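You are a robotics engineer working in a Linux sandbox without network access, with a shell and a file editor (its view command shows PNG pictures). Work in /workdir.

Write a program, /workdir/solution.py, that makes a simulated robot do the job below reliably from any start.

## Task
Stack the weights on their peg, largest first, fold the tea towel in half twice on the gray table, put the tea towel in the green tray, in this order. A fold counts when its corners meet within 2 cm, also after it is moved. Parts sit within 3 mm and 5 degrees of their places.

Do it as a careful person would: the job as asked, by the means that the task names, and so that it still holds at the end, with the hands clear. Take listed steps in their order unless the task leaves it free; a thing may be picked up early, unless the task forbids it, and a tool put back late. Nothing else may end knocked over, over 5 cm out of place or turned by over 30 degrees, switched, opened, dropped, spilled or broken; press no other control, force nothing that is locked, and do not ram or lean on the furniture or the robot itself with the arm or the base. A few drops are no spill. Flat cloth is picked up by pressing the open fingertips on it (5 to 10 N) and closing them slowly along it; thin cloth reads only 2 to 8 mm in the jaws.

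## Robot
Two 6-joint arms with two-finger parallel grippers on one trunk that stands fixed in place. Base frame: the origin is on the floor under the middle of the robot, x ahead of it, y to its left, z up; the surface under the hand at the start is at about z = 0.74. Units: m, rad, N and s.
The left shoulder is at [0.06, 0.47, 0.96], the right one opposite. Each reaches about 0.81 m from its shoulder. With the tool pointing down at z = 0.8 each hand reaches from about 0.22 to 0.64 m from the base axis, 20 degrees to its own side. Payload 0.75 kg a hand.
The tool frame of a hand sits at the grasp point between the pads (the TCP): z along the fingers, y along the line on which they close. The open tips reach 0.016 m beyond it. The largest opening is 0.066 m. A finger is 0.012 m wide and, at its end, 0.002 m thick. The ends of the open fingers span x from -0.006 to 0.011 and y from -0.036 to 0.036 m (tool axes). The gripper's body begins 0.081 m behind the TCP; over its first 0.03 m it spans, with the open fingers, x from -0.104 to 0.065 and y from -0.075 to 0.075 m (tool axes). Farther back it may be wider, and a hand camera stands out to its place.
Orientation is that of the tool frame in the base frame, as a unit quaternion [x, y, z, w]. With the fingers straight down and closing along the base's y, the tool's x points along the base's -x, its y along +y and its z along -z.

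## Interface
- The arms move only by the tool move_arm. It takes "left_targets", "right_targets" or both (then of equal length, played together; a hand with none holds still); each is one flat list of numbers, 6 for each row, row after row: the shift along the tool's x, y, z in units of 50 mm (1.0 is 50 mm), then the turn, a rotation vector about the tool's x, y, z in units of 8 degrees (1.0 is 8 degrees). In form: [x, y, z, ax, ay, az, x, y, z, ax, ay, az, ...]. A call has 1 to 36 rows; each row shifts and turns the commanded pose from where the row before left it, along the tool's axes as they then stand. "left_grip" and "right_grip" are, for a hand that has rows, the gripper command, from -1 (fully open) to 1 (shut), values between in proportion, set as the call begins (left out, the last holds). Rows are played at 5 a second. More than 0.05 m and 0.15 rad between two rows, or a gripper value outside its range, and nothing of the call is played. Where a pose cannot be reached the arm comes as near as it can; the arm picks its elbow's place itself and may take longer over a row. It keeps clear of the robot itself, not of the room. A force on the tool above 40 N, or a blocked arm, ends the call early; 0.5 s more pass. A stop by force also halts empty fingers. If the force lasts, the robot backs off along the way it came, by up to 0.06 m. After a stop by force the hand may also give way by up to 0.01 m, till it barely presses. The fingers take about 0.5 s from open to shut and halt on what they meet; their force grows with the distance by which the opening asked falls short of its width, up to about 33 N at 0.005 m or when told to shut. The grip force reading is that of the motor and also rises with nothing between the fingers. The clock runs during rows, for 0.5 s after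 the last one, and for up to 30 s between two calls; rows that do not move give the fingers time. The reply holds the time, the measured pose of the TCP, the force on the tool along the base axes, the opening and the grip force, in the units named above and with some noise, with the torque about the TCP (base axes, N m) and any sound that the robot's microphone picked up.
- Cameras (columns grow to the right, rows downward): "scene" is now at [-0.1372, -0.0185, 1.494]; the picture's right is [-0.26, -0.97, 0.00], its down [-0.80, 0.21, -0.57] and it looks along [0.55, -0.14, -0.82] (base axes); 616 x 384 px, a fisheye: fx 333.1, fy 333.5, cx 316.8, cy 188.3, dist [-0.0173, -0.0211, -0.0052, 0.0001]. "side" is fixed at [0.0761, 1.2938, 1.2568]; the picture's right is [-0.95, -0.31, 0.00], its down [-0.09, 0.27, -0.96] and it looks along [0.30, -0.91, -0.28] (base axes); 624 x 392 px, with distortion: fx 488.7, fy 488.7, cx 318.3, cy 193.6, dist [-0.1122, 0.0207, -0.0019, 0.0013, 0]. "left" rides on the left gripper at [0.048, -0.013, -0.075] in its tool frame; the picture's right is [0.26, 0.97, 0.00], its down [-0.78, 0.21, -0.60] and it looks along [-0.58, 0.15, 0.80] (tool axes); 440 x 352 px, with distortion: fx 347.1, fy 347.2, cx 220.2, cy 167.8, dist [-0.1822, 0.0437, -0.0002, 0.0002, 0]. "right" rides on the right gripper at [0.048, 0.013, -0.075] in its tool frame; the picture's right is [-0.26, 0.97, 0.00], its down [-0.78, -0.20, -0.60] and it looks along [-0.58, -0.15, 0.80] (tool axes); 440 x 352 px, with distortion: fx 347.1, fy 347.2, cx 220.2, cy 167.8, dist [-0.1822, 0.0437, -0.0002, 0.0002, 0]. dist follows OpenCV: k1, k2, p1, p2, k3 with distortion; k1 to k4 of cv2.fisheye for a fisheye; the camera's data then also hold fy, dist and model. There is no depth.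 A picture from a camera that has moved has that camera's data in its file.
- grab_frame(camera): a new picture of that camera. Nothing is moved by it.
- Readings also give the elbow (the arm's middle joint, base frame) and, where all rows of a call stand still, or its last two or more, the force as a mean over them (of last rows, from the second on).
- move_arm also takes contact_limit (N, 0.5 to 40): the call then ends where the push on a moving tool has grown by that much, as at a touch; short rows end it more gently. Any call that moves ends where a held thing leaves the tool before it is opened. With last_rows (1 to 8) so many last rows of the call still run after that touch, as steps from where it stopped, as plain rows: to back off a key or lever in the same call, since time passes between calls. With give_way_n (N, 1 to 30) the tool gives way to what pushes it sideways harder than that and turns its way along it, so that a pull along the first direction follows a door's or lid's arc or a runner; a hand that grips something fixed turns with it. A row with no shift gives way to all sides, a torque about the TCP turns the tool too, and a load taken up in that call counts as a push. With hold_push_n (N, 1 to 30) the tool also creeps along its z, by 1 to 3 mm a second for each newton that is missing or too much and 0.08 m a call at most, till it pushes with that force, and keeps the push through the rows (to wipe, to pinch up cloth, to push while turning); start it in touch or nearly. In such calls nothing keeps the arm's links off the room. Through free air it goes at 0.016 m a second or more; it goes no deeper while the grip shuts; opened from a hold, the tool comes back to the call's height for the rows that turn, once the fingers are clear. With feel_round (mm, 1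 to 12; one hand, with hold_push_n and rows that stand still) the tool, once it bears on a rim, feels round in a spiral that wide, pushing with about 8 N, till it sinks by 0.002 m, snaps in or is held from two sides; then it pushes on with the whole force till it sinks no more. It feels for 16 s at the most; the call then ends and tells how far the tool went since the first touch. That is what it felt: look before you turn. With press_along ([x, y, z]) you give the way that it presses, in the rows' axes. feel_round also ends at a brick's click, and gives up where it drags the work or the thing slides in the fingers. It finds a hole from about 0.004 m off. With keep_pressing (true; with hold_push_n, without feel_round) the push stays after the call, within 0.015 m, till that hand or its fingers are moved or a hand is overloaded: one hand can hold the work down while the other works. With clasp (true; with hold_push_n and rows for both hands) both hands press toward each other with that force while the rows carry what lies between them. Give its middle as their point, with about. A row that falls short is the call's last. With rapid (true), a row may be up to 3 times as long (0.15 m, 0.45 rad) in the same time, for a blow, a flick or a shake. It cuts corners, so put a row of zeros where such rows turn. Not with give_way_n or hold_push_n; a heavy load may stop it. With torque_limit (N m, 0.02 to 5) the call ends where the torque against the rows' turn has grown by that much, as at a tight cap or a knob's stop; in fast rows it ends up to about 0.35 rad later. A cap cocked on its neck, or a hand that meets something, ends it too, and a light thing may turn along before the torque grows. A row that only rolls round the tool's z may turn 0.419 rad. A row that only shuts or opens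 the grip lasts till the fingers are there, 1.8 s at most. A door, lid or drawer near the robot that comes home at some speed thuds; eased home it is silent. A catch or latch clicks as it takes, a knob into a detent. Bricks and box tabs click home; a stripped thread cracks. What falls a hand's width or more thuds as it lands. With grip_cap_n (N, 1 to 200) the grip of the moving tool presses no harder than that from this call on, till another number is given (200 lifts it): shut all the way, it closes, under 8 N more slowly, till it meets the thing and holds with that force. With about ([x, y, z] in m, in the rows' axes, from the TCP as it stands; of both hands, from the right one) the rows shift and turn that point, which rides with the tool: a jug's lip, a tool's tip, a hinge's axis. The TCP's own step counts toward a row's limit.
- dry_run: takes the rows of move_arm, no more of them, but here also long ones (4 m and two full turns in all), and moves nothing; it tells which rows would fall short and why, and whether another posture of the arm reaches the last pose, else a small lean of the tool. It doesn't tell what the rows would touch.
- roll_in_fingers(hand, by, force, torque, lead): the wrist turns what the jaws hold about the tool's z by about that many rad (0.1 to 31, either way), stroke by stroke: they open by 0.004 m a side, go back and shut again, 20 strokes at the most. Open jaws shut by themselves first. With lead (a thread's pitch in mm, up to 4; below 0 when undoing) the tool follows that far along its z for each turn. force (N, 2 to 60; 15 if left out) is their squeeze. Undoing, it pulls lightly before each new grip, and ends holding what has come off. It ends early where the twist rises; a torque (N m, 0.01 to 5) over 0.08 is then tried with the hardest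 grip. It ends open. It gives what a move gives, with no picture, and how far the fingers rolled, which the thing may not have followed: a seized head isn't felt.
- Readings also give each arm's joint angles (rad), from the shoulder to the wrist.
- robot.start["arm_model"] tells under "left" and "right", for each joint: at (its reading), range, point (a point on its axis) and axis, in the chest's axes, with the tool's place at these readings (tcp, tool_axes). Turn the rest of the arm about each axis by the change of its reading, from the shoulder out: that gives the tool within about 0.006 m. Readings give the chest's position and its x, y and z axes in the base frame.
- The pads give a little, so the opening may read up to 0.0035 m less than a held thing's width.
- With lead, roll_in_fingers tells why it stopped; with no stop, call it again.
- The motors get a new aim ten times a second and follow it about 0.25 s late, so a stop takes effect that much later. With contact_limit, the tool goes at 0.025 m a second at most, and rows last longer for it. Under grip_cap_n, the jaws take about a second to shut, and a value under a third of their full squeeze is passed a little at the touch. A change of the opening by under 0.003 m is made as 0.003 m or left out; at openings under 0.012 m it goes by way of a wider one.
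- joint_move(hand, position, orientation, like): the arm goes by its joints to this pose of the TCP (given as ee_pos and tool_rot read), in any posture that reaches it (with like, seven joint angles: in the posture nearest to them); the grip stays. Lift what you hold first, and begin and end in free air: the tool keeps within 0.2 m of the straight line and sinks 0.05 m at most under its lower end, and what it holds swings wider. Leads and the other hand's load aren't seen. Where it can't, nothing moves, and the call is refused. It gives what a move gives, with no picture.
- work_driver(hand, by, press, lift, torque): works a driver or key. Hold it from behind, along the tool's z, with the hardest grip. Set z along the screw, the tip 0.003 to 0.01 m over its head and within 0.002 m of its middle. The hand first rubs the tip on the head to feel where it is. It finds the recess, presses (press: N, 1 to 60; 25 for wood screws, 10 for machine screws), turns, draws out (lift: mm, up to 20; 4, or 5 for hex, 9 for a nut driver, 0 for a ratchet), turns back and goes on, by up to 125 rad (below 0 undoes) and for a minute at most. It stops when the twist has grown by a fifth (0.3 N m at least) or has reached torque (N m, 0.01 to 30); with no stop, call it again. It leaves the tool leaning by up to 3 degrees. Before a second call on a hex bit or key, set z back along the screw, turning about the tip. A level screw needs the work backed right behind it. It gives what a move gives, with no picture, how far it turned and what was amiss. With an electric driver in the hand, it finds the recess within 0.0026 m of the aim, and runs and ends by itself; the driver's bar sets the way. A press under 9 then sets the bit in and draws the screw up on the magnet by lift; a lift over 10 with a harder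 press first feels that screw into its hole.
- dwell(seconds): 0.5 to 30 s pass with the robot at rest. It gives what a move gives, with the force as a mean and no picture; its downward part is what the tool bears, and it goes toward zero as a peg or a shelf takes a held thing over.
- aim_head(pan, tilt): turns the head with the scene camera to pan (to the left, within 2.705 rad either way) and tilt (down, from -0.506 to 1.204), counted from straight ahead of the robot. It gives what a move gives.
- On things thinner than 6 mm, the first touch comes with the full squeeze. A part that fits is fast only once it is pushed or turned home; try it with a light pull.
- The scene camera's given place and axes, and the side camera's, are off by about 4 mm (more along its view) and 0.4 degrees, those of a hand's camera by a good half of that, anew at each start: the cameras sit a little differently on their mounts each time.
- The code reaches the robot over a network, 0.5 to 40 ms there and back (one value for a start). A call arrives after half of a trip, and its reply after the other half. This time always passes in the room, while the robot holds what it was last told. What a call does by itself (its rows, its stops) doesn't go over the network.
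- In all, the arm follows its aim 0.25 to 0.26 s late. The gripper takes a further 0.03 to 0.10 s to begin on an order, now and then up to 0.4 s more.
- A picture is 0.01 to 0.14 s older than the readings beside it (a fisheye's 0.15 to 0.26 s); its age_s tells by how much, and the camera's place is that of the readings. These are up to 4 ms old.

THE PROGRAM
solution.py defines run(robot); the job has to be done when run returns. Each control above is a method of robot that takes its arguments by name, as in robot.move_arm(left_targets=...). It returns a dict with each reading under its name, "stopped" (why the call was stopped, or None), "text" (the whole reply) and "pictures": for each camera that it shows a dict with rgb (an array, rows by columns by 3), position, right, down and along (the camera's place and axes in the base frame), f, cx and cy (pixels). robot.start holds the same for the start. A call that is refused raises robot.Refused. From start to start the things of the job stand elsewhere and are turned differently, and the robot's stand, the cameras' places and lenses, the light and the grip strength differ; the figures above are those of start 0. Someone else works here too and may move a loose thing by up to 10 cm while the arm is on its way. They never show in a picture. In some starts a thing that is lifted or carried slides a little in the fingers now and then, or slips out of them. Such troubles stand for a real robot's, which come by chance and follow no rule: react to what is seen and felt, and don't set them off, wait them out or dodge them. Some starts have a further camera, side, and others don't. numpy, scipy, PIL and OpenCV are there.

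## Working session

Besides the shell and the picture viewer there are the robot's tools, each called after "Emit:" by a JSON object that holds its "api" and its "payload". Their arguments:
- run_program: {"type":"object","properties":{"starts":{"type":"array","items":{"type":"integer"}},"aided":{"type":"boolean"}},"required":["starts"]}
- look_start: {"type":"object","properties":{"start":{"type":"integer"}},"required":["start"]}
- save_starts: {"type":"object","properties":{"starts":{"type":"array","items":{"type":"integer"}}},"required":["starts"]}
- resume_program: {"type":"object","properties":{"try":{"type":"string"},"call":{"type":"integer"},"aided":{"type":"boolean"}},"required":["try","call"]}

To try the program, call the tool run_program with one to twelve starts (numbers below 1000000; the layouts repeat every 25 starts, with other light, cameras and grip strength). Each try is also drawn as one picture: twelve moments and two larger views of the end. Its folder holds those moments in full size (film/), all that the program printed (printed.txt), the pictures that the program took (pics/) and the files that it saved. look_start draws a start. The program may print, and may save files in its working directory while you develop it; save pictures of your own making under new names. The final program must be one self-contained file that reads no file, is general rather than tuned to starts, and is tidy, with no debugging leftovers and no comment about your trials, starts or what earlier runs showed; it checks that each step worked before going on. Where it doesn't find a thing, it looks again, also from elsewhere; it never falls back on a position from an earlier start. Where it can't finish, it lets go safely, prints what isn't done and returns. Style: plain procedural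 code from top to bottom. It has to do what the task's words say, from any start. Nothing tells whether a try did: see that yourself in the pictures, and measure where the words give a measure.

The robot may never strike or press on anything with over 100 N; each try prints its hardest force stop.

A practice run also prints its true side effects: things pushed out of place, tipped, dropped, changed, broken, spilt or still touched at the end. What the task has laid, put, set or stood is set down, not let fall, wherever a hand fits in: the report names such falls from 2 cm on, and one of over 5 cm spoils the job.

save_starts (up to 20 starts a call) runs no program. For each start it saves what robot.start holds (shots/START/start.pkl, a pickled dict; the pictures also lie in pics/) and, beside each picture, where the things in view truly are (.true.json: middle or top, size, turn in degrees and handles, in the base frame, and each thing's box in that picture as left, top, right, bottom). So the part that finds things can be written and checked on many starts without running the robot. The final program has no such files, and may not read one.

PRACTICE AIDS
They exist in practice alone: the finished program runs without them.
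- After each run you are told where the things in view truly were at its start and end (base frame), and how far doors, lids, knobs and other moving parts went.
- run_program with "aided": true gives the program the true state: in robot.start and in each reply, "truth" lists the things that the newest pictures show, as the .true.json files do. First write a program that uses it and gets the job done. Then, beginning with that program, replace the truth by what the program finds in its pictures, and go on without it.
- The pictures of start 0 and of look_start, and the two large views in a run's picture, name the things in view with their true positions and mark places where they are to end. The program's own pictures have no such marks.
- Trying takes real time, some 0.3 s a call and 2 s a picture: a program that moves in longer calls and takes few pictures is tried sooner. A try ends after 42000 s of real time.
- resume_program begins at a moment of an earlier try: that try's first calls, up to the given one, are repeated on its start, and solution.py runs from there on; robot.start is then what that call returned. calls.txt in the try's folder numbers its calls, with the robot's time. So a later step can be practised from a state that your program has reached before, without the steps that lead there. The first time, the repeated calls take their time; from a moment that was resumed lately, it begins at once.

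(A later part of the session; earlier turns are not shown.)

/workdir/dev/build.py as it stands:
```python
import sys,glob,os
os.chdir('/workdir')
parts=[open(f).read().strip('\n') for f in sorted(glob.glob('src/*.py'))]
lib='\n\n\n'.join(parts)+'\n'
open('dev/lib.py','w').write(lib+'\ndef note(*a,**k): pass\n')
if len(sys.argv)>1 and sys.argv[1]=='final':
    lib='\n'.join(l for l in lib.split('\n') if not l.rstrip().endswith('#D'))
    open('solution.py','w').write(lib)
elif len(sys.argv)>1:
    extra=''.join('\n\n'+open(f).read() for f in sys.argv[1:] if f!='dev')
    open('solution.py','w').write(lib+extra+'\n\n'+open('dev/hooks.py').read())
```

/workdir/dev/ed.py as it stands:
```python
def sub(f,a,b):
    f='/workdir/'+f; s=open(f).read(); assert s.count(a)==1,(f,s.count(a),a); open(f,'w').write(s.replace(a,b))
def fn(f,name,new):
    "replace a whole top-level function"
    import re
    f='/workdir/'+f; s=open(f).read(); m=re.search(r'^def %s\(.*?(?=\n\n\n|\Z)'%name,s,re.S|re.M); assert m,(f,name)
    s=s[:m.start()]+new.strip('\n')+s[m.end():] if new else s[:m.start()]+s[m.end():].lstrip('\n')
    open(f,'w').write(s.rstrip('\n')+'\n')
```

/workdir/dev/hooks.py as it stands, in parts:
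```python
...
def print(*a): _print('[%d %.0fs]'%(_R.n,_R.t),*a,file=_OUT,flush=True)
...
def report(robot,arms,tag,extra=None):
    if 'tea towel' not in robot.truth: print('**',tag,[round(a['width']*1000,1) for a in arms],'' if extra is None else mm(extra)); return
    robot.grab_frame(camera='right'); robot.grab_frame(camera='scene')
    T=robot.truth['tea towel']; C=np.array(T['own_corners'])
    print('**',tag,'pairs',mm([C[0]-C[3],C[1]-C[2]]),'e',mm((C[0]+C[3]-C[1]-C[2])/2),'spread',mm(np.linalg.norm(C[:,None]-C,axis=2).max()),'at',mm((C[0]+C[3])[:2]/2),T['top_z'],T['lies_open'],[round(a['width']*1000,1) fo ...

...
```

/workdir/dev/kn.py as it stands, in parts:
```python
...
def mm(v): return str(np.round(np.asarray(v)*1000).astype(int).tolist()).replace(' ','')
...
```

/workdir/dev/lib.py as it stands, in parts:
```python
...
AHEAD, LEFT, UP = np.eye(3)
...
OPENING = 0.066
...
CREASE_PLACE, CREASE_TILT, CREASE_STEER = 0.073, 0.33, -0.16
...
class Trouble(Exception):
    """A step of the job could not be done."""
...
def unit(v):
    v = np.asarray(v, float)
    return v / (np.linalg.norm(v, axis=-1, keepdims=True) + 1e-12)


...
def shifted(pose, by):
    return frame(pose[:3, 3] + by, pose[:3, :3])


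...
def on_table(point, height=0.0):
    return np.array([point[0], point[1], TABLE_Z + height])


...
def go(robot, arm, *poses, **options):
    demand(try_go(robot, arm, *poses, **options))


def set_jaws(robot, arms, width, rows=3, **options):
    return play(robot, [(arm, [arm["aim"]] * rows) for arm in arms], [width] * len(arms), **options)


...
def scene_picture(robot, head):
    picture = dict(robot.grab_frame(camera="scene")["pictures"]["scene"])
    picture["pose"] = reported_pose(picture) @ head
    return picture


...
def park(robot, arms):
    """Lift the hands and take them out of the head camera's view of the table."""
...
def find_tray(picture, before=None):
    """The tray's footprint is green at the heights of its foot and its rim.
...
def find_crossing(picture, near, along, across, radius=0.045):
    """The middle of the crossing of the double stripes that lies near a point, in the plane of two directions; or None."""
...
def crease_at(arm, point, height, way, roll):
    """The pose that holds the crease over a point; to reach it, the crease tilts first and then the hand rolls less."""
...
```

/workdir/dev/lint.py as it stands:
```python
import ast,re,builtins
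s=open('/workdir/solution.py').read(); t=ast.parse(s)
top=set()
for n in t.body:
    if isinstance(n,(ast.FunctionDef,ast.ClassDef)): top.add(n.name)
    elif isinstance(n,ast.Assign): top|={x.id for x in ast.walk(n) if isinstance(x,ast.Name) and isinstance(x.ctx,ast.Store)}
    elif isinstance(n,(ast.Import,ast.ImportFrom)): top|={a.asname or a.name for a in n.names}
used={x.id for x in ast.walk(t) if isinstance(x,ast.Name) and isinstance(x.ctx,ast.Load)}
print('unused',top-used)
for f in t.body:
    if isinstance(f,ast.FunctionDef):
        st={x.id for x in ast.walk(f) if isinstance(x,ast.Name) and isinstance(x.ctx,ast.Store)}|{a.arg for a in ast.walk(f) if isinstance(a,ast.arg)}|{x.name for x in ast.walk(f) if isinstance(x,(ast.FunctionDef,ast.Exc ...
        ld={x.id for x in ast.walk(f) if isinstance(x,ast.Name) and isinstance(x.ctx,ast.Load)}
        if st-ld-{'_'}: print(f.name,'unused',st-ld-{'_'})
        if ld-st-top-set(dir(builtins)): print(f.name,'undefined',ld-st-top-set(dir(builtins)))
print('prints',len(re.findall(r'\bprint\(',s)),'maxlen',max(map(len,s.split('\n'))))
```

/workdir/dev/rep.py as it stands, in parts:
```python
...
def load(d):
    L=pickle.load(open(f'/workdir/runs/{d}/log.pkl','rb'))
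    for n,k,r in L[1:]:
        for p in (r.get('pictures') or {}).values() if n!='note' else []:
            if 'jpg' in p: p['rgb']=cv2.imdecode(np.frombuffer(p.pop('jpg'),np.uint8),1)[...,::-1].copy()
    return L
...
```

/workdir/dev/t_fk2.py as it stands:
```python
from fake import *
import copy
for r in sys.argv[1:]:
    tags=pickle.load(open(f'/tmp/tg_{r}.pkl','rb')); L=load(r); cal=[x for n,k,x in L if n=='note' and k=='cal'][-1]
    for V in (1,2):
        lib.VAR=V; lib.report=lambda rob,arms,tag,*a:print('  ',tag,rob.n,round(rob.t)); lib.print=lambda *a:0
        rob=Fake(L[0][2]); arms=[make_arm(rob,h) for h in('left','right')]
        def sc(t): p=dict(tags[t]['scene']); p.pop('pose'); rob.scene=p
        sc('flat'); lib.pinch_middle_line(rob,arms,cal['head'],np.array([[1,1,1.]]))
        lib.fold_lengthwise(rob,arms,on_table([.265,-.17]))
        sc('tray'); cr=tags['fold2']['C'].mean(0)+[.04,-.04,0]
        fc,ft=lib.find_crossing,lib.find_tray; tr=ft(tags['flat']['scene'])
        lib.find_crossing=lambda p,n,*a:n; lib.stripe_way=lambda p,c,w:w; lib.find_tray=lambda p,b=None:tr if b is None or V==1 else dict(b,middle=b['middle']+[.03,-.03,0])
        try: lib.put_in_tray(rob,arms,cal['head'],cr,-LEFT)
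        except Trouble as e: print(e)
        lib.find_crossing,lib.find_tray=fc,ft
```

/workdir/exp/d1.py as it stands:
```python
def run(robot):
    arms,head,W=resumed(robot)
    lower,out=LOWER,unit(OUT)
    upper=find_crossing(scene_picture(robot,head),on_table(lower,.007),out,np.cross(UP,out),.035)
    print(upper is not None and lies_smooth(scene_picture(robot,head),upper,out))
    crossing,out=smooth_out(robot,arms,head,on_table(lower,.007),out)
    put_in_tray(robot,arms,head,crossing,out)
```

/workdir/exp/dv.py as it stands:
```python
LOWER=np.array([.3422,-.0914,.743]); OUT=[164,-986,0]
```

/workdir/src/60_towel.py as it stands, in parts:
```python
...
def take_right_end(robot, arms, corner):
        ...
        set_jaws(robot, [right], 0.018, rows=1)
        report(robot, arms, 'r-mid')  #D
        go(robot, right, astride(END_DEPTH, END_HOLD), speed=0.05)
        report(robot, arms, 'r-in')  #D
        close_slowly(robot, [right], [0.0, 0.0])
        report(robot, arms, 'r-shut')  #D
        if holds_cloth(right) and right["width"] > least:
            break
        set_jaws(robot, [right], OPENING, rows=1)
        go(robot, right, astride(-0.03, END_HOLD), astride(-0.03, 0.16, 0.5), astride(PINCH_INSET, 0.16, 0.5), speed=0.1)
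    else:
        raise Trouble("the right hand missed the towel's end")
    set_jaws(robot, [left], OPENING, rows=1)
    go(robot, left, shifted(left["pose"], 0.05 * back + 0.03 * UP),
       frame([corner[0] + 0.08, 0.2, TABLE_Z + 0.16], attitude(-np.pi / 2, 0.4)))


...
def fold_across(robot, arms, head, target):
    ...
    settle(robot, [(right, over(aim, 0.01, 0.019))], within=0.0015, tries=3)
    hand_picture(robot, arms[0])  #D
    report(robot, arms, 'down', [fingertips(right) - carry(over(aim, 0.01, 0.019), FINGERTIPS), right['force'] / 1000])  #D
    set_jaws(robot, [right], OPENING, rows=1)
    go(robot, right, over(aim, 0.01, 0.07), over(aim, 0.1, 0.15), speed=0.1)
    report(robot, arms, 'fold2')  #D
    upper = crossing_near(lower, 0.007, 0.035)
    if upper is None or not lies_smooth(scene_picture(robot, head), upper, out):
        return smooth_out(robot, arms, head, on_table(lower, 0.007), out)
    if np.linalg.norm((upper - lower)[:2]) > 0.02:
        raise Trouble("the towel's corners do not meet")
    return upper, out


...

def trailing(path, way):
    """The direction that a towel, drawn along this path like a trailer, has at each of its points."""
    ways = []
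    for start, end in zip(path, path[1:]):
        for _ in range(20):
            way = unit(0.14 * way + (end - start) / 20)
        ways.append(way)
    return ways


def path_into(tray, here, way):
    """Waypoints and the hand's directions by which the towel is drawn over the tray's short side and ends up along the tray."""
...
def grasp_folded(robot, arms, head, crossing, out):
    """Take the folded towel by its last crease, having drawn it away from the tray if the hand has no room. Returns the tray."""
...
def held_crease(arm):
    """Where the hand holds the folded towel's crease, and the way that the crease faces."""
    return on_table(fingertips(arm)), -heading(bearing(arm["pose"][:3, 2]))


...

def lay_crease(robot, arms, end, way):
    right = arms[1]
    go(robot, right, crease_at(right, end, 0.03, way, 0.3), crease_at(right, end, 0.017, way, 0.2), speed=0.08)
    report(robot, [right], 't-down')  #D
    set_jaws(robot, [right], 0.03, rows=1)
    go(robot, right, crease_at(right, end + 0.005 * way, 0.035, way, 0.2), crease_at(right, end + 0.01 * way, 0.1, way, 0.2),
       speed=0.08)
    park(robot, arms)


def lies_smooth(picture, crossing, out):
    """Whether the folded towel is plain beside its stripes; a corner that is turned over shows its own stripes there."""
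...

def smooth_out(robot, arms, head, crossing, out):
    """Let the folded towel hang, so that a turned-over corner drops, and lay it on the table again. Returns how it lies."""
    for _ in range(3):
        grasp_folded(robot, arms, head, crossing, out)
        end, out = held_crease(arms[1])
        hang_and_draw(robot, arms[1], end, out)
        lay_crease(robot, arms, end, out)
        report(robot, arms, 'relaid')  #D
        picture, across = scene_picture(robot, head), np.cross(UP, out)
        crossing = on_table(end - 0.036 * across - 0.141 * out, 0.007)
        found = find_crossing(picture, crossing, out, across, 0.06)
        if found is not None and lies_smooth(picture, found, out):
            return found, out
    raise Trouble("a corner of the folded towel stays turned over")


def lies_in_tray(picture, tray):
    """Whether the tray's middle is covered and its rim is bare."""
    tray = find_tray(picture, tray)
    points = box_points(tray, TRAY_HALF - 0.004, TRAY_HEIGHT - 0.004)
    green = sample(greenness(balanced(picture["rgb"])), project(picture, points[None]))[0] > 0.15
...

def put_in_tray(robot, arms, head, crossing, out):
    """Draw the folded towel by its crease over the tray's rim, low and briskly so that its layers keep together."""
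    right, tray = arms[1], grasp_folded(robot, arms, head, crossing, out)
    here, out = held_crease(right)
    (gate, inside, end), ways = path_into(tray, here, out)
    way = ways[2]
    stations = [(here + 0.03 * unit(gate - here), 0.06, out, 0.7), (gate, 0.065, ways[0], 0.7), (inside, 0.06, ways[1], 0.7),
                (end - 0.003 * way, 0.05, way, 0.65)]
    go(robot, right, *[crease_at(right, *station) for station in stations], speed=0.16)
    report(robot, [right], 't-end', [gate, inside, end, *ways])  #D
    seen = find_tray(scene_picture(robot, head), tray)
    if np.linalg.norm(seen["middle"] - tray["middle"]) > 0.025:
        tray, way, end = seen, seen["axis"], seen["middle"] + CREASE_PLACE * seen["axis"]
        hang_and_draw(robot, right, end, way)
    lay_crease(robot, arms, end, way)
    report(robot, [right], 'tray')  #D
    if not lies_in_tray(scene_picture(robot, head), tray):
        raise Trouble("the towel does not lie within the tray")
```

```bash
cd /workdir && grep -E '\*\*|stray|stop|reach|shoved' runs/060_start252/out.txt | cut -c1-130
```

```text
[2 0s] stray green 0.028
[15 485s] ** t-ready pairs [[0,12,0],[-14,92,-1]] e [-14,50,-7] spread 104 at [300,-57] 0.773 0.26 [66.0] [[389,-261,740],[0,0,2]]
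[18 492s] ** t-in pairs [[1,13,0],[-15,91,-1]] e [-14,49,-7] spread 103 at [300,-57] 0.775 0.25 [66.0] 
[24 495s] ** t-shut pairs [[1,12,0],[-14,93,-2]] e [-14,50,-7] spread 104 at [300,-58] 0.795 0.25 [7.3] 
[25 495s] shoved -2
[28 499s] ** h-up pairs [[-4,6,-15],[15,5,-9]] e [13,-16,-6] spread 27 at [334,-112] 1.04 0.07 [7.0] 
[31 502s] ** h-hang pairs [[-3,7,-17],[16,1,-8]] e [6,-14,-5] spread 24 at [318,5] 0.979 0.08 [7.0] 
[34 506s] ** h-drawn pairs [[3,38,0],[20,12,1]] e [5,-9,-2] spread 38 at [310,-60] 0.815 0.23 [7.2] 
[37 508s] ** t-down pairs [[4,38,0],[20,11,2]] e [4,-9,-1] spread 38 at [311,-60] 0.795 0.24 [7.0] 
[42 514s] ** relaid pairs [[5,38,0],[19,11,2]] e [4,-9,-1] spread 38 at [312,-60] 0.787 0.25 [65.6, 66.0] 
[43 514s] stray green 0.0
[59 531s] ** t-ready pairs [[5,38,0],[19,11,2]] e [4,-9,-1] spread 38 at [312,-60] 0.787 0.25 [66.0] [[411,-255,740],[0,0,2]]
[62 538s] ** t-in pairs [[5,38,0],[19,11,2]] e [4,-9,-1] spread 38 at [312,-60] 0.787 0.25 [66.0] 
[68 542s] ** t-shut pairs [[4,38,0],[20,12,1]] e [4,-9,-2] spread 38 at [311,-60] 0.793 0.24 [4.5] 
[69 542s] shoved -1
[72 548s] ** t-end pairs [[-3,16,0],[28,5,4]] e [17,-1,-2] spread 33 at [626,-300] 0.813 0.24 [3.6] [[714,-298,740],[670,-448,740]
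[76 550s] ** t-down pairs [[-4,16,0],[28,5,4]] e [17,-1,-2] spread 34 at [626,-305] 0.791 0.24 [4.0] 
[81 557s] ** tray pairs [[-4,16,0],[28,5,4]] e [17,-1,-2] spread 34 at [626,-305] 0.783 0.25 [66.0] 
```

```bash
cd /workdir && cat > exp/d2.py <<'E'
def hang_and_draw(robot, arm, end, way):
    for back,height,roll in ((0.0,0.06,0.7),(0.01,0.09,0.7),(0.025,0.12,0.6),(0.05,0.15,0.5),(0.0,0.09,0.7),(-0.01,0.05,0.65)):
        go(robot, arm, crease_at(arm, end - back * way, height, way, roll), speed=0.12)
        report(robot, [arm], 'h-%d'%(height*1000))
E
python3 dev/build.py exp/res.py exp/dv.py exp/d1.py exp/d2.py && python3 -c "import solution"; cd dev; python3 - <<'E'
from kn import *
import glob
for f in sorted(glob.glob('/workdir/runs/05[12356]_start*/log.pkl')):
    r=f.split('/')[3]; L=load(r); last={}; ev=[]; c=0
    for n,k,x in L:
        if n=='note': continue
        c+=n!='start'
        for t in x.get('truth',[]):
            if t['name'] in('green tray','peg stand','weights board') and 'centre' in t:
                p=np.array(t['centre'])
                if t['name'] in last and np.linalg.norm((p-last[t['name']])[:2])>.045: ev.append((t['name'],c,mm(p-last[t['name']])))
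                last[t['name']]=p
    if ev: print(r,ev)
E
```

```text
051_start217 [('peg stand', 41, '[47,-27,-6]')]
055_start213 [('peg stand', 43, '[26,-78,0]')]
056_start252 [('peg stand', 41, '[49,-36,-7]')]
```

Emit:
{"api": "resume_program", "payload": {"try": "056_start252", "call": 372, "aided": true}}

```text
start 252: the program ran to its end; ended at 555 s after 90 calls; force stops 0; side effects: none; picture: runs/061_start252/film.png
truly, at the start (base frame, m): peg stand middle [0.672, 0.37, 0.793], turned 82.0 degrees; blue pattern weight middle [0.339, 0.391, 0.753], turned 134.0 degrees; orange pattern weight middle [0.497, 0.255, 0.756], turned -150.0 degrees; purple pattern weight middle [0.423, 0.314, 0.756], turned -87.0 degrees; yellow pattern weight middle [0.489, 0.384, 0.756], turned 88.0 degrees; red pattern weight middle [0.546, 0.4, 0.756], turned 56.0 degrees; tea towel middle [0.557, -0.019, 0.741], its own corners [[0.396, 0.211, 0.741], [0.397, -0.232, 0.741], [0.712, -0.242, 0.742], [0.712, 0.201, 0.741]], 100% lying open; gray table top [0.682, -0.18, 0.74], turned 90.0 degrees; linen tray top [0.644, -0.424, 0.744], turned -99.0 degrees; weights board middle [0.503, 0.338, 0.744], turned 88.0 degrees
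truly, at the end (base frame, m): peg stand middle [0.73, 0.329, 0.786], turned 67.0 degrees; blue pattern weight middle [0.73, 0.329, 0.759], turned -125.0 degrees; orange pattern weight middle [0.729, 0.329, 0.773], turned 166.0 degrees; purple pattern weight middle [0.73, 0.328, 0.787], turned -25.0 degrees; yellow pattern weight middle [0.729, 0.328, 0.801], turned 26.0 degrees; red pattern weight middle [0.729, 0.329, 0.815], turned -8.0 degrees; tea towel middle [0.66, -0.402, 0.75], its own corners [[0.633, -0.285, 0.779], [0.635, -0.288, 0.777], [0.631, -0.286, 0.782], [0.626, -0.289, 0.754]], 26% lying open; gray table top [0.682, -0.18, 0.74], turned 90.0 degrees; linen tray top [0.644, -0.424, 0.744], turned -99.0 degrees
```

```bash
cd /workdir && grep -E '\*\*|stray|stop|reach|shoved' runs/061_start252/out.txt | cut -c1-130
```

```text
[2 0s] stray green 0.028
[16 486s] ** t-ready pairs [[0,12,0],[-14,92,-1]] e [-14,50,-7] spread 104 at [300,-57] 0.773 0.26 [66.0] [[389,-262,740],[0,0,1]]
[19 492s] ** t-in pairs [[0,13,0],[-14,91,-1]] e [-13,49,-7] spread 103 at [300,-57] 0.773 0.26 [66.0] 
[25 496s] ** t-shut pairs [[1,13,0],[-15,93,-2]] e [-14,50,-7] spread 105 at [300,-58] 0.796 0.25 [6.8] 
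[26 496s] shoved -1
[29 498s] ** h-60 pairs [[0,13,0],[-16,92,-5]] e [-15,49,-9] spread 105 at [297,-78] 0.829 0.23 [6.8] 
[32 499s] ** h-90 pairs [[0,13,0],[-18,86,-17]] e [-16,46,-15] spread 102 at [297,-90] 0.857 0.21 [6.8] 
[35 500s] ** h-120 pairs [[-1,13,0],[-2,-3,0]] e [-8,0,-4] spread 13 at [298,-107] 0.892 0.17 [6.8] 
[38 502s] ** h-150 pairs [[-2,16,0],[-1,-3,0]] e [-6,-1,-2] spread 16 at [302,-116] 0.92 0.14 [6.8] 
[41 504s] ** h-90 pairs [[-2,16,0],[2,-1,-2]] e [-5,0,-5] spread 16 at [302,-116] 0.859 0.19 [6.8] 
[44 505s] ** h-50 pairs [[-2,15,0],[1,-1,-1]] e [-6,0,-4] spread 15 at [302,-115] 0.82 0.21 [6.8] 
[47 507s] ** t-down pairs [[-2,16,0],[1,-1,-1]] e [-6,0,-4] spread 16 at [302,-116] 0.796 0.2 [6.7] 
[52 514s] ** relaid pairs [[-2,16,0],[1,-1,-1]] e [-6,0,-4] spread 16 at [302,-116] 0.786 0.22 [65.6, 65.7] 
[53 514s] stray green 0.007
[67 529s] ** t-ready pairs [[-2,16,0],[1,-1,-1]] e [-6,0,-4] spread 16 at [302,-116] 0.786 0.22 [65.7] [[412,-313,740],[0,0,2]]
[70 536s] ** t-in pairs [[-2,16,0],[1,-1,-1]] e [-6,0,-4] spread 16 at [302,-116] 0.786 0.22 [65.7] 
[76 539s] ** t-shut pairs [[-1,15,0],[1,-1,-1]] e [-5,0,-4] spread 15 at [302,-115] 0.785 0.23 [2.7] 
[77 539s] shoved 1
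[80 546s] ** t-end pairs [[6,5,24],[3,-2,-4]] e [-4,-1,-13] spread 28 at [629,-286] 0.805 0.24 [2.7] [[718,-334,740],[675,-449,740
[84 548s] ** t-down pairs [[7,4,25],[4,-2,-5]] e [-4,0,-13] spread 29 at [630,-287] 0.782 0.25 [3.6] 
[89 554s] ** tray pairs [[7,4,25],[4,-2,-5]] e [-4,0,-13] spread 29 at [630,-287] 0.782 0.26 [65.7] 
```

```bash
cd /workdir/dev && python3 - <<'E'
from ed import *
T='src/60_towel.py'
fn(T,'hang_and_draw','')
fn(T,'lay_crease','')
fn(T,'smooth_out','''
def smooth_out(robot, arms, head, crossing, out):
    """Raise the folded towel's crease till a turned-over corner tips back, and lay it down again. Returns how it lies."""
    right = arms[1]
    for height in (0.125, 0.14, 0.155):
        grasp_folded(robot, arms, head, crossing, out)
        (here, out), grasp = held_crease(right), right["pose"]
        go(robot, right, crease_at(right, here - 0.5 * height * out, height, out, 0.6), speed=0.12, rest=3)
        report(robot, arms, 'raised')  #D
        go(robot, right, shifted(grasp, 0.02 * out + 0.015 * UP), shifted(grasp, 0.02 * out), speed=0.12)
        release_crease(robot, right, out)
        park(robot, arms)
        report(robot, arms, 'relaid')  #D
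        picture, across = scene_picture(robot, head), np.cross(UP, out)
        crossing = on_table(here - 0.036 * across - 0.121 * out, 0.007)
        found = find_crossing(picture, crossing, out, across, 0.06)
        if found is not None and lies_smooth(picture, found, out):
            return found, out
    raise Trouble("a corner of the folded towel stays turned over")
''')
fn(T,'put_in_tray','''
def put_in_tray(robot, arms, head, crossing, out):
    """Draw the folded towel by its crease over the tray's rim, low and briskly so that its layers keep together."""
    right, tray = arms[1], grasp_folded(robot, arms, head, crossing, out)

    def carry_through(stations, speed):
        go(robot, right, *[crease_at(right, *station) for station in stations], speed=speed)

    here, out = held_crease(right)
    (gate, inside, end), ways = path_into(tray, here, out)
    way = ways[2]
    carry_through([(here + 0.03 * unit(gate - here), 0.06, out, 0.7), (gate, 0.065, ways[0], 0.7), (inside, 0.06, ways[1], 0.7),
                   (end - 0.003 * way, 0.05, way, 0.65)], 0.16)
    report(robot, [right], 't-end', [gate, inside, end, *ways])  #D
    seen = find_tray(scene_picture(robot, head), tray)
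    if np.linalg.norm(seen["middle"] - tray["middle"]) > 0.025:
        lifted, tray, way = (end - 0.15 * way, 0.26, way, 0.2), seen, seen["axis"]
        end = tray["middle"] + CREASE_PLACE * way
        slope = (0.2, 0.26), (0.19, 0.21), (0.0, 0.06)
        carry_through([lifted, *[(end - back * way, height, way, 0.2) for back, height in slope]], 0.1)
    carry_through([(end, 0.03, way, 0.3), (end, 0.017, way, 0.2)], 0.08)
    report(robot, [right], 't-down')  #D
    set_jaws(robot, [right], 0.03, rows=1)
    carry_through([(end + 0.005 * way, 0.035, way, 0.2), (end + 0.01 * way, 0.1, way, 0.2)], 0.08)
    park(robot, arms)
    report(robot, [right], 'tray')  #D
    if not lies_in_tray(scene_picture(robot, head), tray):
        raise Trouble("the towel does not lie within the tray")
''')
sub(T,'''        set_jaws(robot, [right], OPENING, rows=1)
        go(robot, right, shifted(right["pose"], 0.04 * out), speed=0.06)
''','''        release_crease(robot, right, out)
''')
sub(T,'''def trailing(path, way):''','''def release_crease(robot, arm, out):
    set_jaws(robot, [arm], OPENING, rows=1)
    go(robot, arm, shifted(arm["pose"], 0.045 * out), speed=0.06)


def trailing(path, way):''')
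E
cd .. && python3 dev/build.py exp/res.py exp/dv.py exp/d1.py && python3 -c "import solution"
```

```text
(no output)
```

Emit:
{"api": "resume_program", "payload": {"try": "056_start252", "call": 372, "aided": true}}

```text
start 252: the program ran to its end; ended at 547 s after 72 calls; force stops 0; side effects: none; picture: runs/062_start252/film.png
truly, at the start (base frame, m): peg stand middle [0.672, 0.37, 0.793], turned 82.0 degrees; blue pattern weight middle [0.339, 0.391, 0.753], turned 134.0 degrees; orange pattern weight middle [0.497, 0.255, 0.756], turned -150.0 degrees; purple pattern weight middle [0.423, 0.314, 0.756], turned -87.0 degrees; yellow pattern weight middle [0.489, 0.384, 0.756], turned 88.0 degrees; red pattern weight middle [0.546, 0.4, 0.756], turned 56.0 degrees; tea towel middle [0.557, -0.019, 0.741], its own corners [[0.396, 0.211, 0.741], [0.397, -0.232, 0.741], [0.712, -0.242, 0.742], [0.712, 0.201, 0.741]], 100% lying open; gray table top [0.682, -0.18, 0.74], turned 90.0 degrees; linen tray top [0.644, -0.424, 0.744], turned -99.0 degrees; weights board middle [0.503, 0.338, 0.744], turned 88.0 degrees
truly, at the end (base frame, m): peg stand middle [0.73, 0.329, 0.786], turned 67.0 degrees; blue pattern weight middle [0.73, 0.329, 0.759], turned -125.0 degrees; orange pattern weight middle [0.729, 0.329, 0.773], turned 166.0 degrees; purple pattern weight middle [0.73, 0.328, 0.787], turned -25.0 degrees; yellow pattern weight middle [0.729, 0.328, 0.801], turned 26.0 degrees; red pattern weight middle [0.729, 0.329, 0.815], turned -8.0 degrees; tea towel middle [0.649, -0.416, 0.749], its own corners [[0.571, -0.306, 0.745], [0.576, -0.313, 0.75], [0.571, -0.312, 0.755], [0.571, -0.321, 0.745]], 25% lying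 open; gray table top [0.682, -0.18, 0.74], turned 90.0 degrees; linen tray top [0.644, -0.424, 0.744], turned -99.0 degrees
```

```bash
cd /workdir && grep -E '\*\*|stray|stop|reach|shoved|crossing|room' runs/062_start252/out.txt | cut -c1-130
```

```text
[1 0s] crossing 0.28 [344.3 -86.  747. ] [2.1 5.4 0. ]
[2 0s] stray green 0.028
[4 472s] crossing 0.28 [344.2 -85.  747. ] [2.  6.4 0. ]
[4 472s] room 1.0 [50,-999,0]
[15 485s] ** t-ready pairs [[0,12,0],[-14,92,-1]] e [-14,50,-7] spread 104 at [300,-57] 0.773 0.26 [66.0] [[389,-261,740],[0,0,2]]
[18 492s] ** t-in pairs [[0,13,0],[-15,91,-1]] e [-14,49,-7] spread 103 at [300,-57] 0.774 0.26 [66.0] 
[24 495s] ** t-shut pairs [[0,12,0],[-14,94,-2]] e [-13,50,-7] spread 105 at [300,-58] 0.795 0.25 [7.2] 
[25 495s] crossing 0.27 [343.3 -87.  747. ] [ -0.2 -17.    0. ]
[25 495s] shoved -2
[28 498s] ** raised pairs [[-1,13,0],[-1,-3,0]] e [-7,0,-3] spread 13 at [300,-75] 0.895 0.17 [65.6, 7.2] 
[34 507s] ** relaid pairs [[1,14,0],[-2,-1,-1]] e [-8,1,-4] spread 14 at [302,-76] 0.774 0.26 [65.6, 65.7] 
[35 507s] crossing 0.36 [ 349.8 -111.2  747. ] [ 6.4 -7.7  0. ]
[35 507s] stray green 0.0
[37 508s] crossing 0.35 [ 349.8 -111.2  747. ] [ 0. -0.  0.]
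[37 508s] room 1.0 [19,-1000,0]
[49 522s] ** t-ready pairs [[1,14,0],[-2,-1,-1]] e [-8,1,-4] spread 14 at [302,-76] 0.774 0.26 [65.7] [[389,-288,740],[0,0,1]]
[52 528s] ** t-in pairs [[1,14,0],[-2,-1,-1]] e [-8,1,-4] spread 14 at [302,-76] 0.774 0.26 [65.8] 
[58 532s] ** t-shut pairs [[1,14,0],[-2,-1,-1]] e [-7,1,-4] spread 14 at [302,-77] 0.799 0.25 [7.2] 
[59 532s] crossing 0.36 [ 349.8 -112.2  747. ] [  0.3 -16.    0. ]
[59 532s] shoved -1
[62 538s] ** t-end pairs [[0,15,0],[5,-2,-5]] e [-3,-1,-8] spread 15 at [571,-314] 0.82 0.23 [7.2] [[713,-364,740],[675,-449,740],
[66 540s] ** t-down pairs [[0,15,0],[5,-1,-5]] e [-3,-1,-8] spread 15 at [571,-314] 0.79 0.24 [7.3] 
[71 547s] ** tray pairs [[0,15,0],[5,-1,-5]] e [-3,-1,-8] spread 15 at [571,-314] 0.777 0.25 [66.0] 
```

```bash
cd /workdir && grep -E 'crossing|out \[' runs/058_start252/out.txt | cut -c1-100; echo "LOWER=np.array([.3441,-.0874,.743]); OUT=[110,-994,0]" > exp/dv.py; cd dev && python3 build.py && python3 mkresume.py 056_start252 339 057_start252 38 && cd .. && python3 dev/build.py exp/res.py exp/dv.py exp/d1.py && python3 -c "import solution"; sed -n '375,378p' runs/057_start252/calls.txt
```

```text
[36 464s] crossing 0.37 [352.  -88.4 743. ] [  2. -49.   0.]
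[41 467s] crossing 0.45 [ 365.1 -235.5  880.1] [ 0.  0. -2.]
[41 467s] out [75,-997,0] held [0,0,-2]
[45 470s] crossing 0.47 [ 354.4 -162.4  815.6] [-6.  -0.4 -3. ]
[46 470s] crossing 0.39 [352.  -88.4 743. ] [ 0. -0.  0.]
[46 470s] crossing 0.34 [352.8 -85.4 743. ] [0.8 3.1 0. ]
[55 478s] crossing 0.31 [347.6 -83.8 747. ] [-4.4  4.7  0. ]
375 470.5 s move_arm
376 470.6 s grab_frame
377 470.6 s grab_frame
378 470.6 s grab_frame
```

Emit:
{"api": "resume_program", "payload": {"try": "057_start252", "call": 377, "aided": true}}

```text
start 252: the program ran to its end; ended at 475 s after 5 calls; force stops 0; side effects: none; picture: runs/063_start252/film.png
truly, at the start (base frame, m): peg stand middle [0.672, 0.37, 0.793], turned 82.0 degrees; blue pattern weight middle [0.339, 0.391, 0.753], turned 134.0 degrees; orange pattern weight middle [0.497, 0.255, 0.756], turned -150.0 degrees; purple pattern weight middle [0.423, 0.314, 0.756], turned -87.0 degrees; yellow pattern weight middle [0.489, 0.384, 0.756], turned 88.0 degrees; red pattern weight middle [0.546, 0.4, 0.756], turned 56.0 degrees; tea towel middle [0.557, -0.019, 0.741], its own corners [[0.396, 0.211, 0.741], [0.397, -0.232, 0.741], [0.712, -0.242, 0.742], [0.712, 0.201, 0.741]], 100% lying open; gray table top [0.682, -0.18, 0.74], turned 90.0 degrees; linen tray top [0.644, -0.424, 0.744], turned -99.0 degrees; weights board middle [0.503, 0.338, 0.744], turned 88.0 degrees
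truly, at the end (base frame, m): peg stand middle [0.73, 0.329, 0.786], turned 67.0 degrees; blue pattern weight middle [0.73, 0.329, 0.759], turned -125.0 degrees; orange pattern weight middle [0.729, 0.329, 0.773], turned 166.0 degrees; purple pattern weight middle [0.73, 0.328, 0.787], turned -25.0 degrees; yellow pattern weight middle [0.729, 0.328, 0.801], turned 26.0 degrees; red pattern weight middle [0.729, 0.329, 0.815], turned -8.0 degrees; tea towel middle [0.38, -0.157, 0.746], its own corners [[0.304, -0.045, 0.741], [0.303, -0.053, 0.746], [0.333, -0.177, 0.747], [0.303, -0.057, 0.741]], 26% lying open; gray table top [0.682, -0.18, 0.74], turned 90.0 degrees; linen tray top [0.644, -0.424, 0.744], turned -99.0 degrees; weights board middle [0.499, 0.339, 0.744], turned 88.0 degrees
n take_crease
    go(robot, arm, lower_tip_at(-0.014, 0.1), width=OPENING)
    ~~^^^^^^^^^^^^^^^^^^^^^^^^^^^^^^^^^^^^^^^^^^^^^^^^^^^^^^
  File "solution.py", line 392, in go
    demand(try_go(robot, arm, *poses, **options))
    ~~~~~~^^^^^^^^^^^^^^^^^^^^^^^^^^^^^^^^^^^^^^^
  File "solution.py", line 388, in demand
    raise Trouble(stopped)
<run_path>.Trouble: the right hand cannot reach its goal
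```

```bash
cd /workdir && grep -E '\*\*|stray|stop|reach|shoved|crossing|room' runs/063_start252/out.txt | cut -c1-130
```

```text
[1 0s] crossing 0.38 [340.1 -87.8 747. ] [-4.  -0.4  0. ]
[2 0s] stray green 0.066
[4 472s] crossing 0.38 [340.1 -87.8 747. ] [-4.  -0.4  0. ]
[4 472s] room 1.0 [25,-1000,0]
[5 475s]    [call 5 right hand out of reach, approached as far as the arm can: row 4 (row 4: the arm is stretched; short by 0.017 
    crossing,out=smooth_out(robot,arms,head,on_table(lower,.007),out)
    grasp_folded(robot, arms, head, crossing, out)
    held = take_crease(robot, right, crease, out, np.interp(room, [0.075, 0.15], [0.65, 1.0]), 0.001 if misses else 0.003)
    demand(try_go(robot, arm, *poses, **options))
    raise Trouble(stopped)
<run_path>.Trouble: the right hand cannot reach its goal
```

```bash
cd /workdir/dev && python3 mkresume.py 056_start252 339 057_start252 377 && cd .. && python3 dev/build.py exp/res.py exp/dv.py exp/d1.py && python3 -c "import solution"
```

```text
(no output)
```

Emit:
{"api": "resume_program", "payload": {"try": "057_start252", "call": 377, "aided": true}}

```text
start 252: the program ran to its end; ended at 550 s after 73 calls; force stops 0; side effects: none; picture: runs/064_start252/film.png
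truly, at the start (base frame, m): peg stand middle [0.672, 0.37, 0.793], turned 82.0 degrees; blue pattern weight middle [0.339, 0.391, 0.753], turned 134.0 degrees; orange pattern weight middle [0.497, 0.255, 0.756], turned -150.0 degrees; purple pattern weight middle [0.423, 0.314, 0.756], turned -87.0 degrees; yellow pattern weight middle [0.489, 0.384, 0.756], turned 88.0 degrees; red pattern weight middle [0.546, 0.4, 0.756], turned 56.0 degrees; tea towel middle [0.557, -0.019, 0.741], its own corners [[0.396, 0.211, 0.741], [0.397, -0.232, 0.741], [0.712, -0.242, 0.742], [0.712, 0.201, 0.741]], 100% lying open; gray table top [0.682, -0.18, 0.74], turned 90.0 degrees; linen tray top [0.644, -0.424, 0.744], turned -99.0 degrees; weights board middle [0.503, 0.338, 0.744], turned 88.0 degrees
truly, at the end (base frame, m): peg stand middle [0.73, 0.329, 0.786], turned 67.0 degrees; blue pattern weight middle [0.73, 0.329, 0.759], turned -125.0 degrees; orange pattern weight middle [0.729, 0.329, 0.773], turned 166.0 degrees; purple pattern weight middle [0.73, 0.328, 0.787], turned -25.0 degrees; yellow pattern weight middle [0.729, 0.328, 0.801], turned 26.0 degrees; red pattern weight middle [0.729, 0.329, 0.815], turned -8.0 degrees; tea towel middle [0.66, -0.423, 0.749], its own corners [[0.606, -0.302, 0.745], [0.603, -0.31, 0.749], [0.595, -0.31, 0.75], [0.605, -0.314, 0.745]], 27% lying open; gray table top [0.682, -0.18, 0.74], turned 90.0 degrees; linen tray top [0.644, -0.424, 0.744], turned -99.0 degrees
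```

```bash
cd /workdir && grep -E '\*\*|stray|stop|reach|shoved|crossing|room' runs/064_start252/out.txt | cut -c1-130
```

```text
[1 0s] crossing 0.38 [340.1 -87.8 747. ] [-4.  -0.4  0. ]
[2 0s] stray green 0.066
[4 474s] crossing 0.38 [340.1 -87.8 747. ] [-4.  -0.4  0. ]
[4 474s] room 1.0 [25,-1000,0]
[17 489s] ** t-ready pairs [[1,12,0],[-30,124,-1]] e [-15,64,-6] spread 135 at [304,-51] 0.775 0.26 [66.0] [[381,-265,740],[0,0,2]
[20 496s] ** t-in pairs [[1,12,0],[-30,124,-1]] e [-15,64,-6] spread 135 at [304,-51] 0.776 0.25 [66.0] 
[26 499s] ** t-shut pairs [[1,13,0],[-29,123,-2]] e [-14,64,-6] spread 135 at [304,-52] 0.798 0.25 [7.2] 
[27 499s] crossing 0.38 [340.1 -88.8 747. ] [  0.4 -16.    0. ]
[27 499s] shoved -1
[30 502s] ** raised pairs [[0,13,0],[1,-2,-2]] e [1,1,-4] spread 13 at [303,-66] 0.893 0.17 [65.6, 7.2] 
[36 511s] ** relaid pairs [[0,12,0],[2,2,0]] e [1,2,-4] spread 12 at [304,-72] 0.774 0.26 [65.6, 65.7] 
[37 511s] crossing 0.39 [ 342.2 -108.3  747. ] [6.  0.2 0. ]
[37 511s] stray green 0.0
[39 512s] crossing 0.4 [ 342.1 -107.3  747. ] [-0.  1.  0.]
[39 512s] room 1.0 [14,-1000,0]
[50 525s] ** t-ready pairs [[0,12,0],[2,2,0]] e [1,2,-4] spread 12 at [304,-72] 0.774 0.26 [65.7] [[381,-285,740],[0,0,2]]
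[53 531s] ** t-in pairs [[0,12,0],[2,2,0]] e [1,2,-4] spread 12 at [304,-72] 0.774 0.26 [65.7] 
[59 535s] ** t-shut pairs [[1,13,0],[2,1,0]] e [2,2,-4] spread 13 at [304,-73] 0.806 0.25 [3.7] 
[60 535s] crossing 0.39 [ 342.1 -108.3  747. ] [  0.2 -16.    0. ]
[60 535s] shoved -1
[63 542s] ** t-end pairs [[1,12,0],[7,0,-1]] e [7,2,-5] spread 14 at [605,-308] 0.829 0.24 [3.6] [[718,-334,740],[676,-449,740],[6
[67 544s] ** t-down pairs [[1,12,0],[8,-1,-1]] e [6,2,-5] spread 14 at [605,-308] 0.798 0.24 [3.9] 
[72 550s] ** tray pairs [[1,12,0],[8,0,-1]] e [6,2,-5] spread 14 at [605,-308] 0.778 0.27 [65.8] 
```

```bash
cd /workdir && rm -rf src_065 && cp -r src src_065 && python3 dev/build.py final && python3 dev/lint.py; awk 'length>130' solution.py; wc -l solution.py; grep -n "print\|#D\|report(" solution.py; cp solution.py final_065.py; cd dev && python3 t_fk2.py 051_start208 2>&1 | tail -3
```

```text
unused set()
fit_solid unused {'share'}
prints 2 maxlen 129
1741 solution.py
501:    """The tray's footprint is green at the heights of its foot and its rim.
1738:        print("The weights are stacked and the folded tea towel lies in the tray.")
1740:        print(f"Not done: {', '.join(undone)} ({trouble}).")
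   t-down 100 160
   tray 103 166
the towel does not lie within the tray
```

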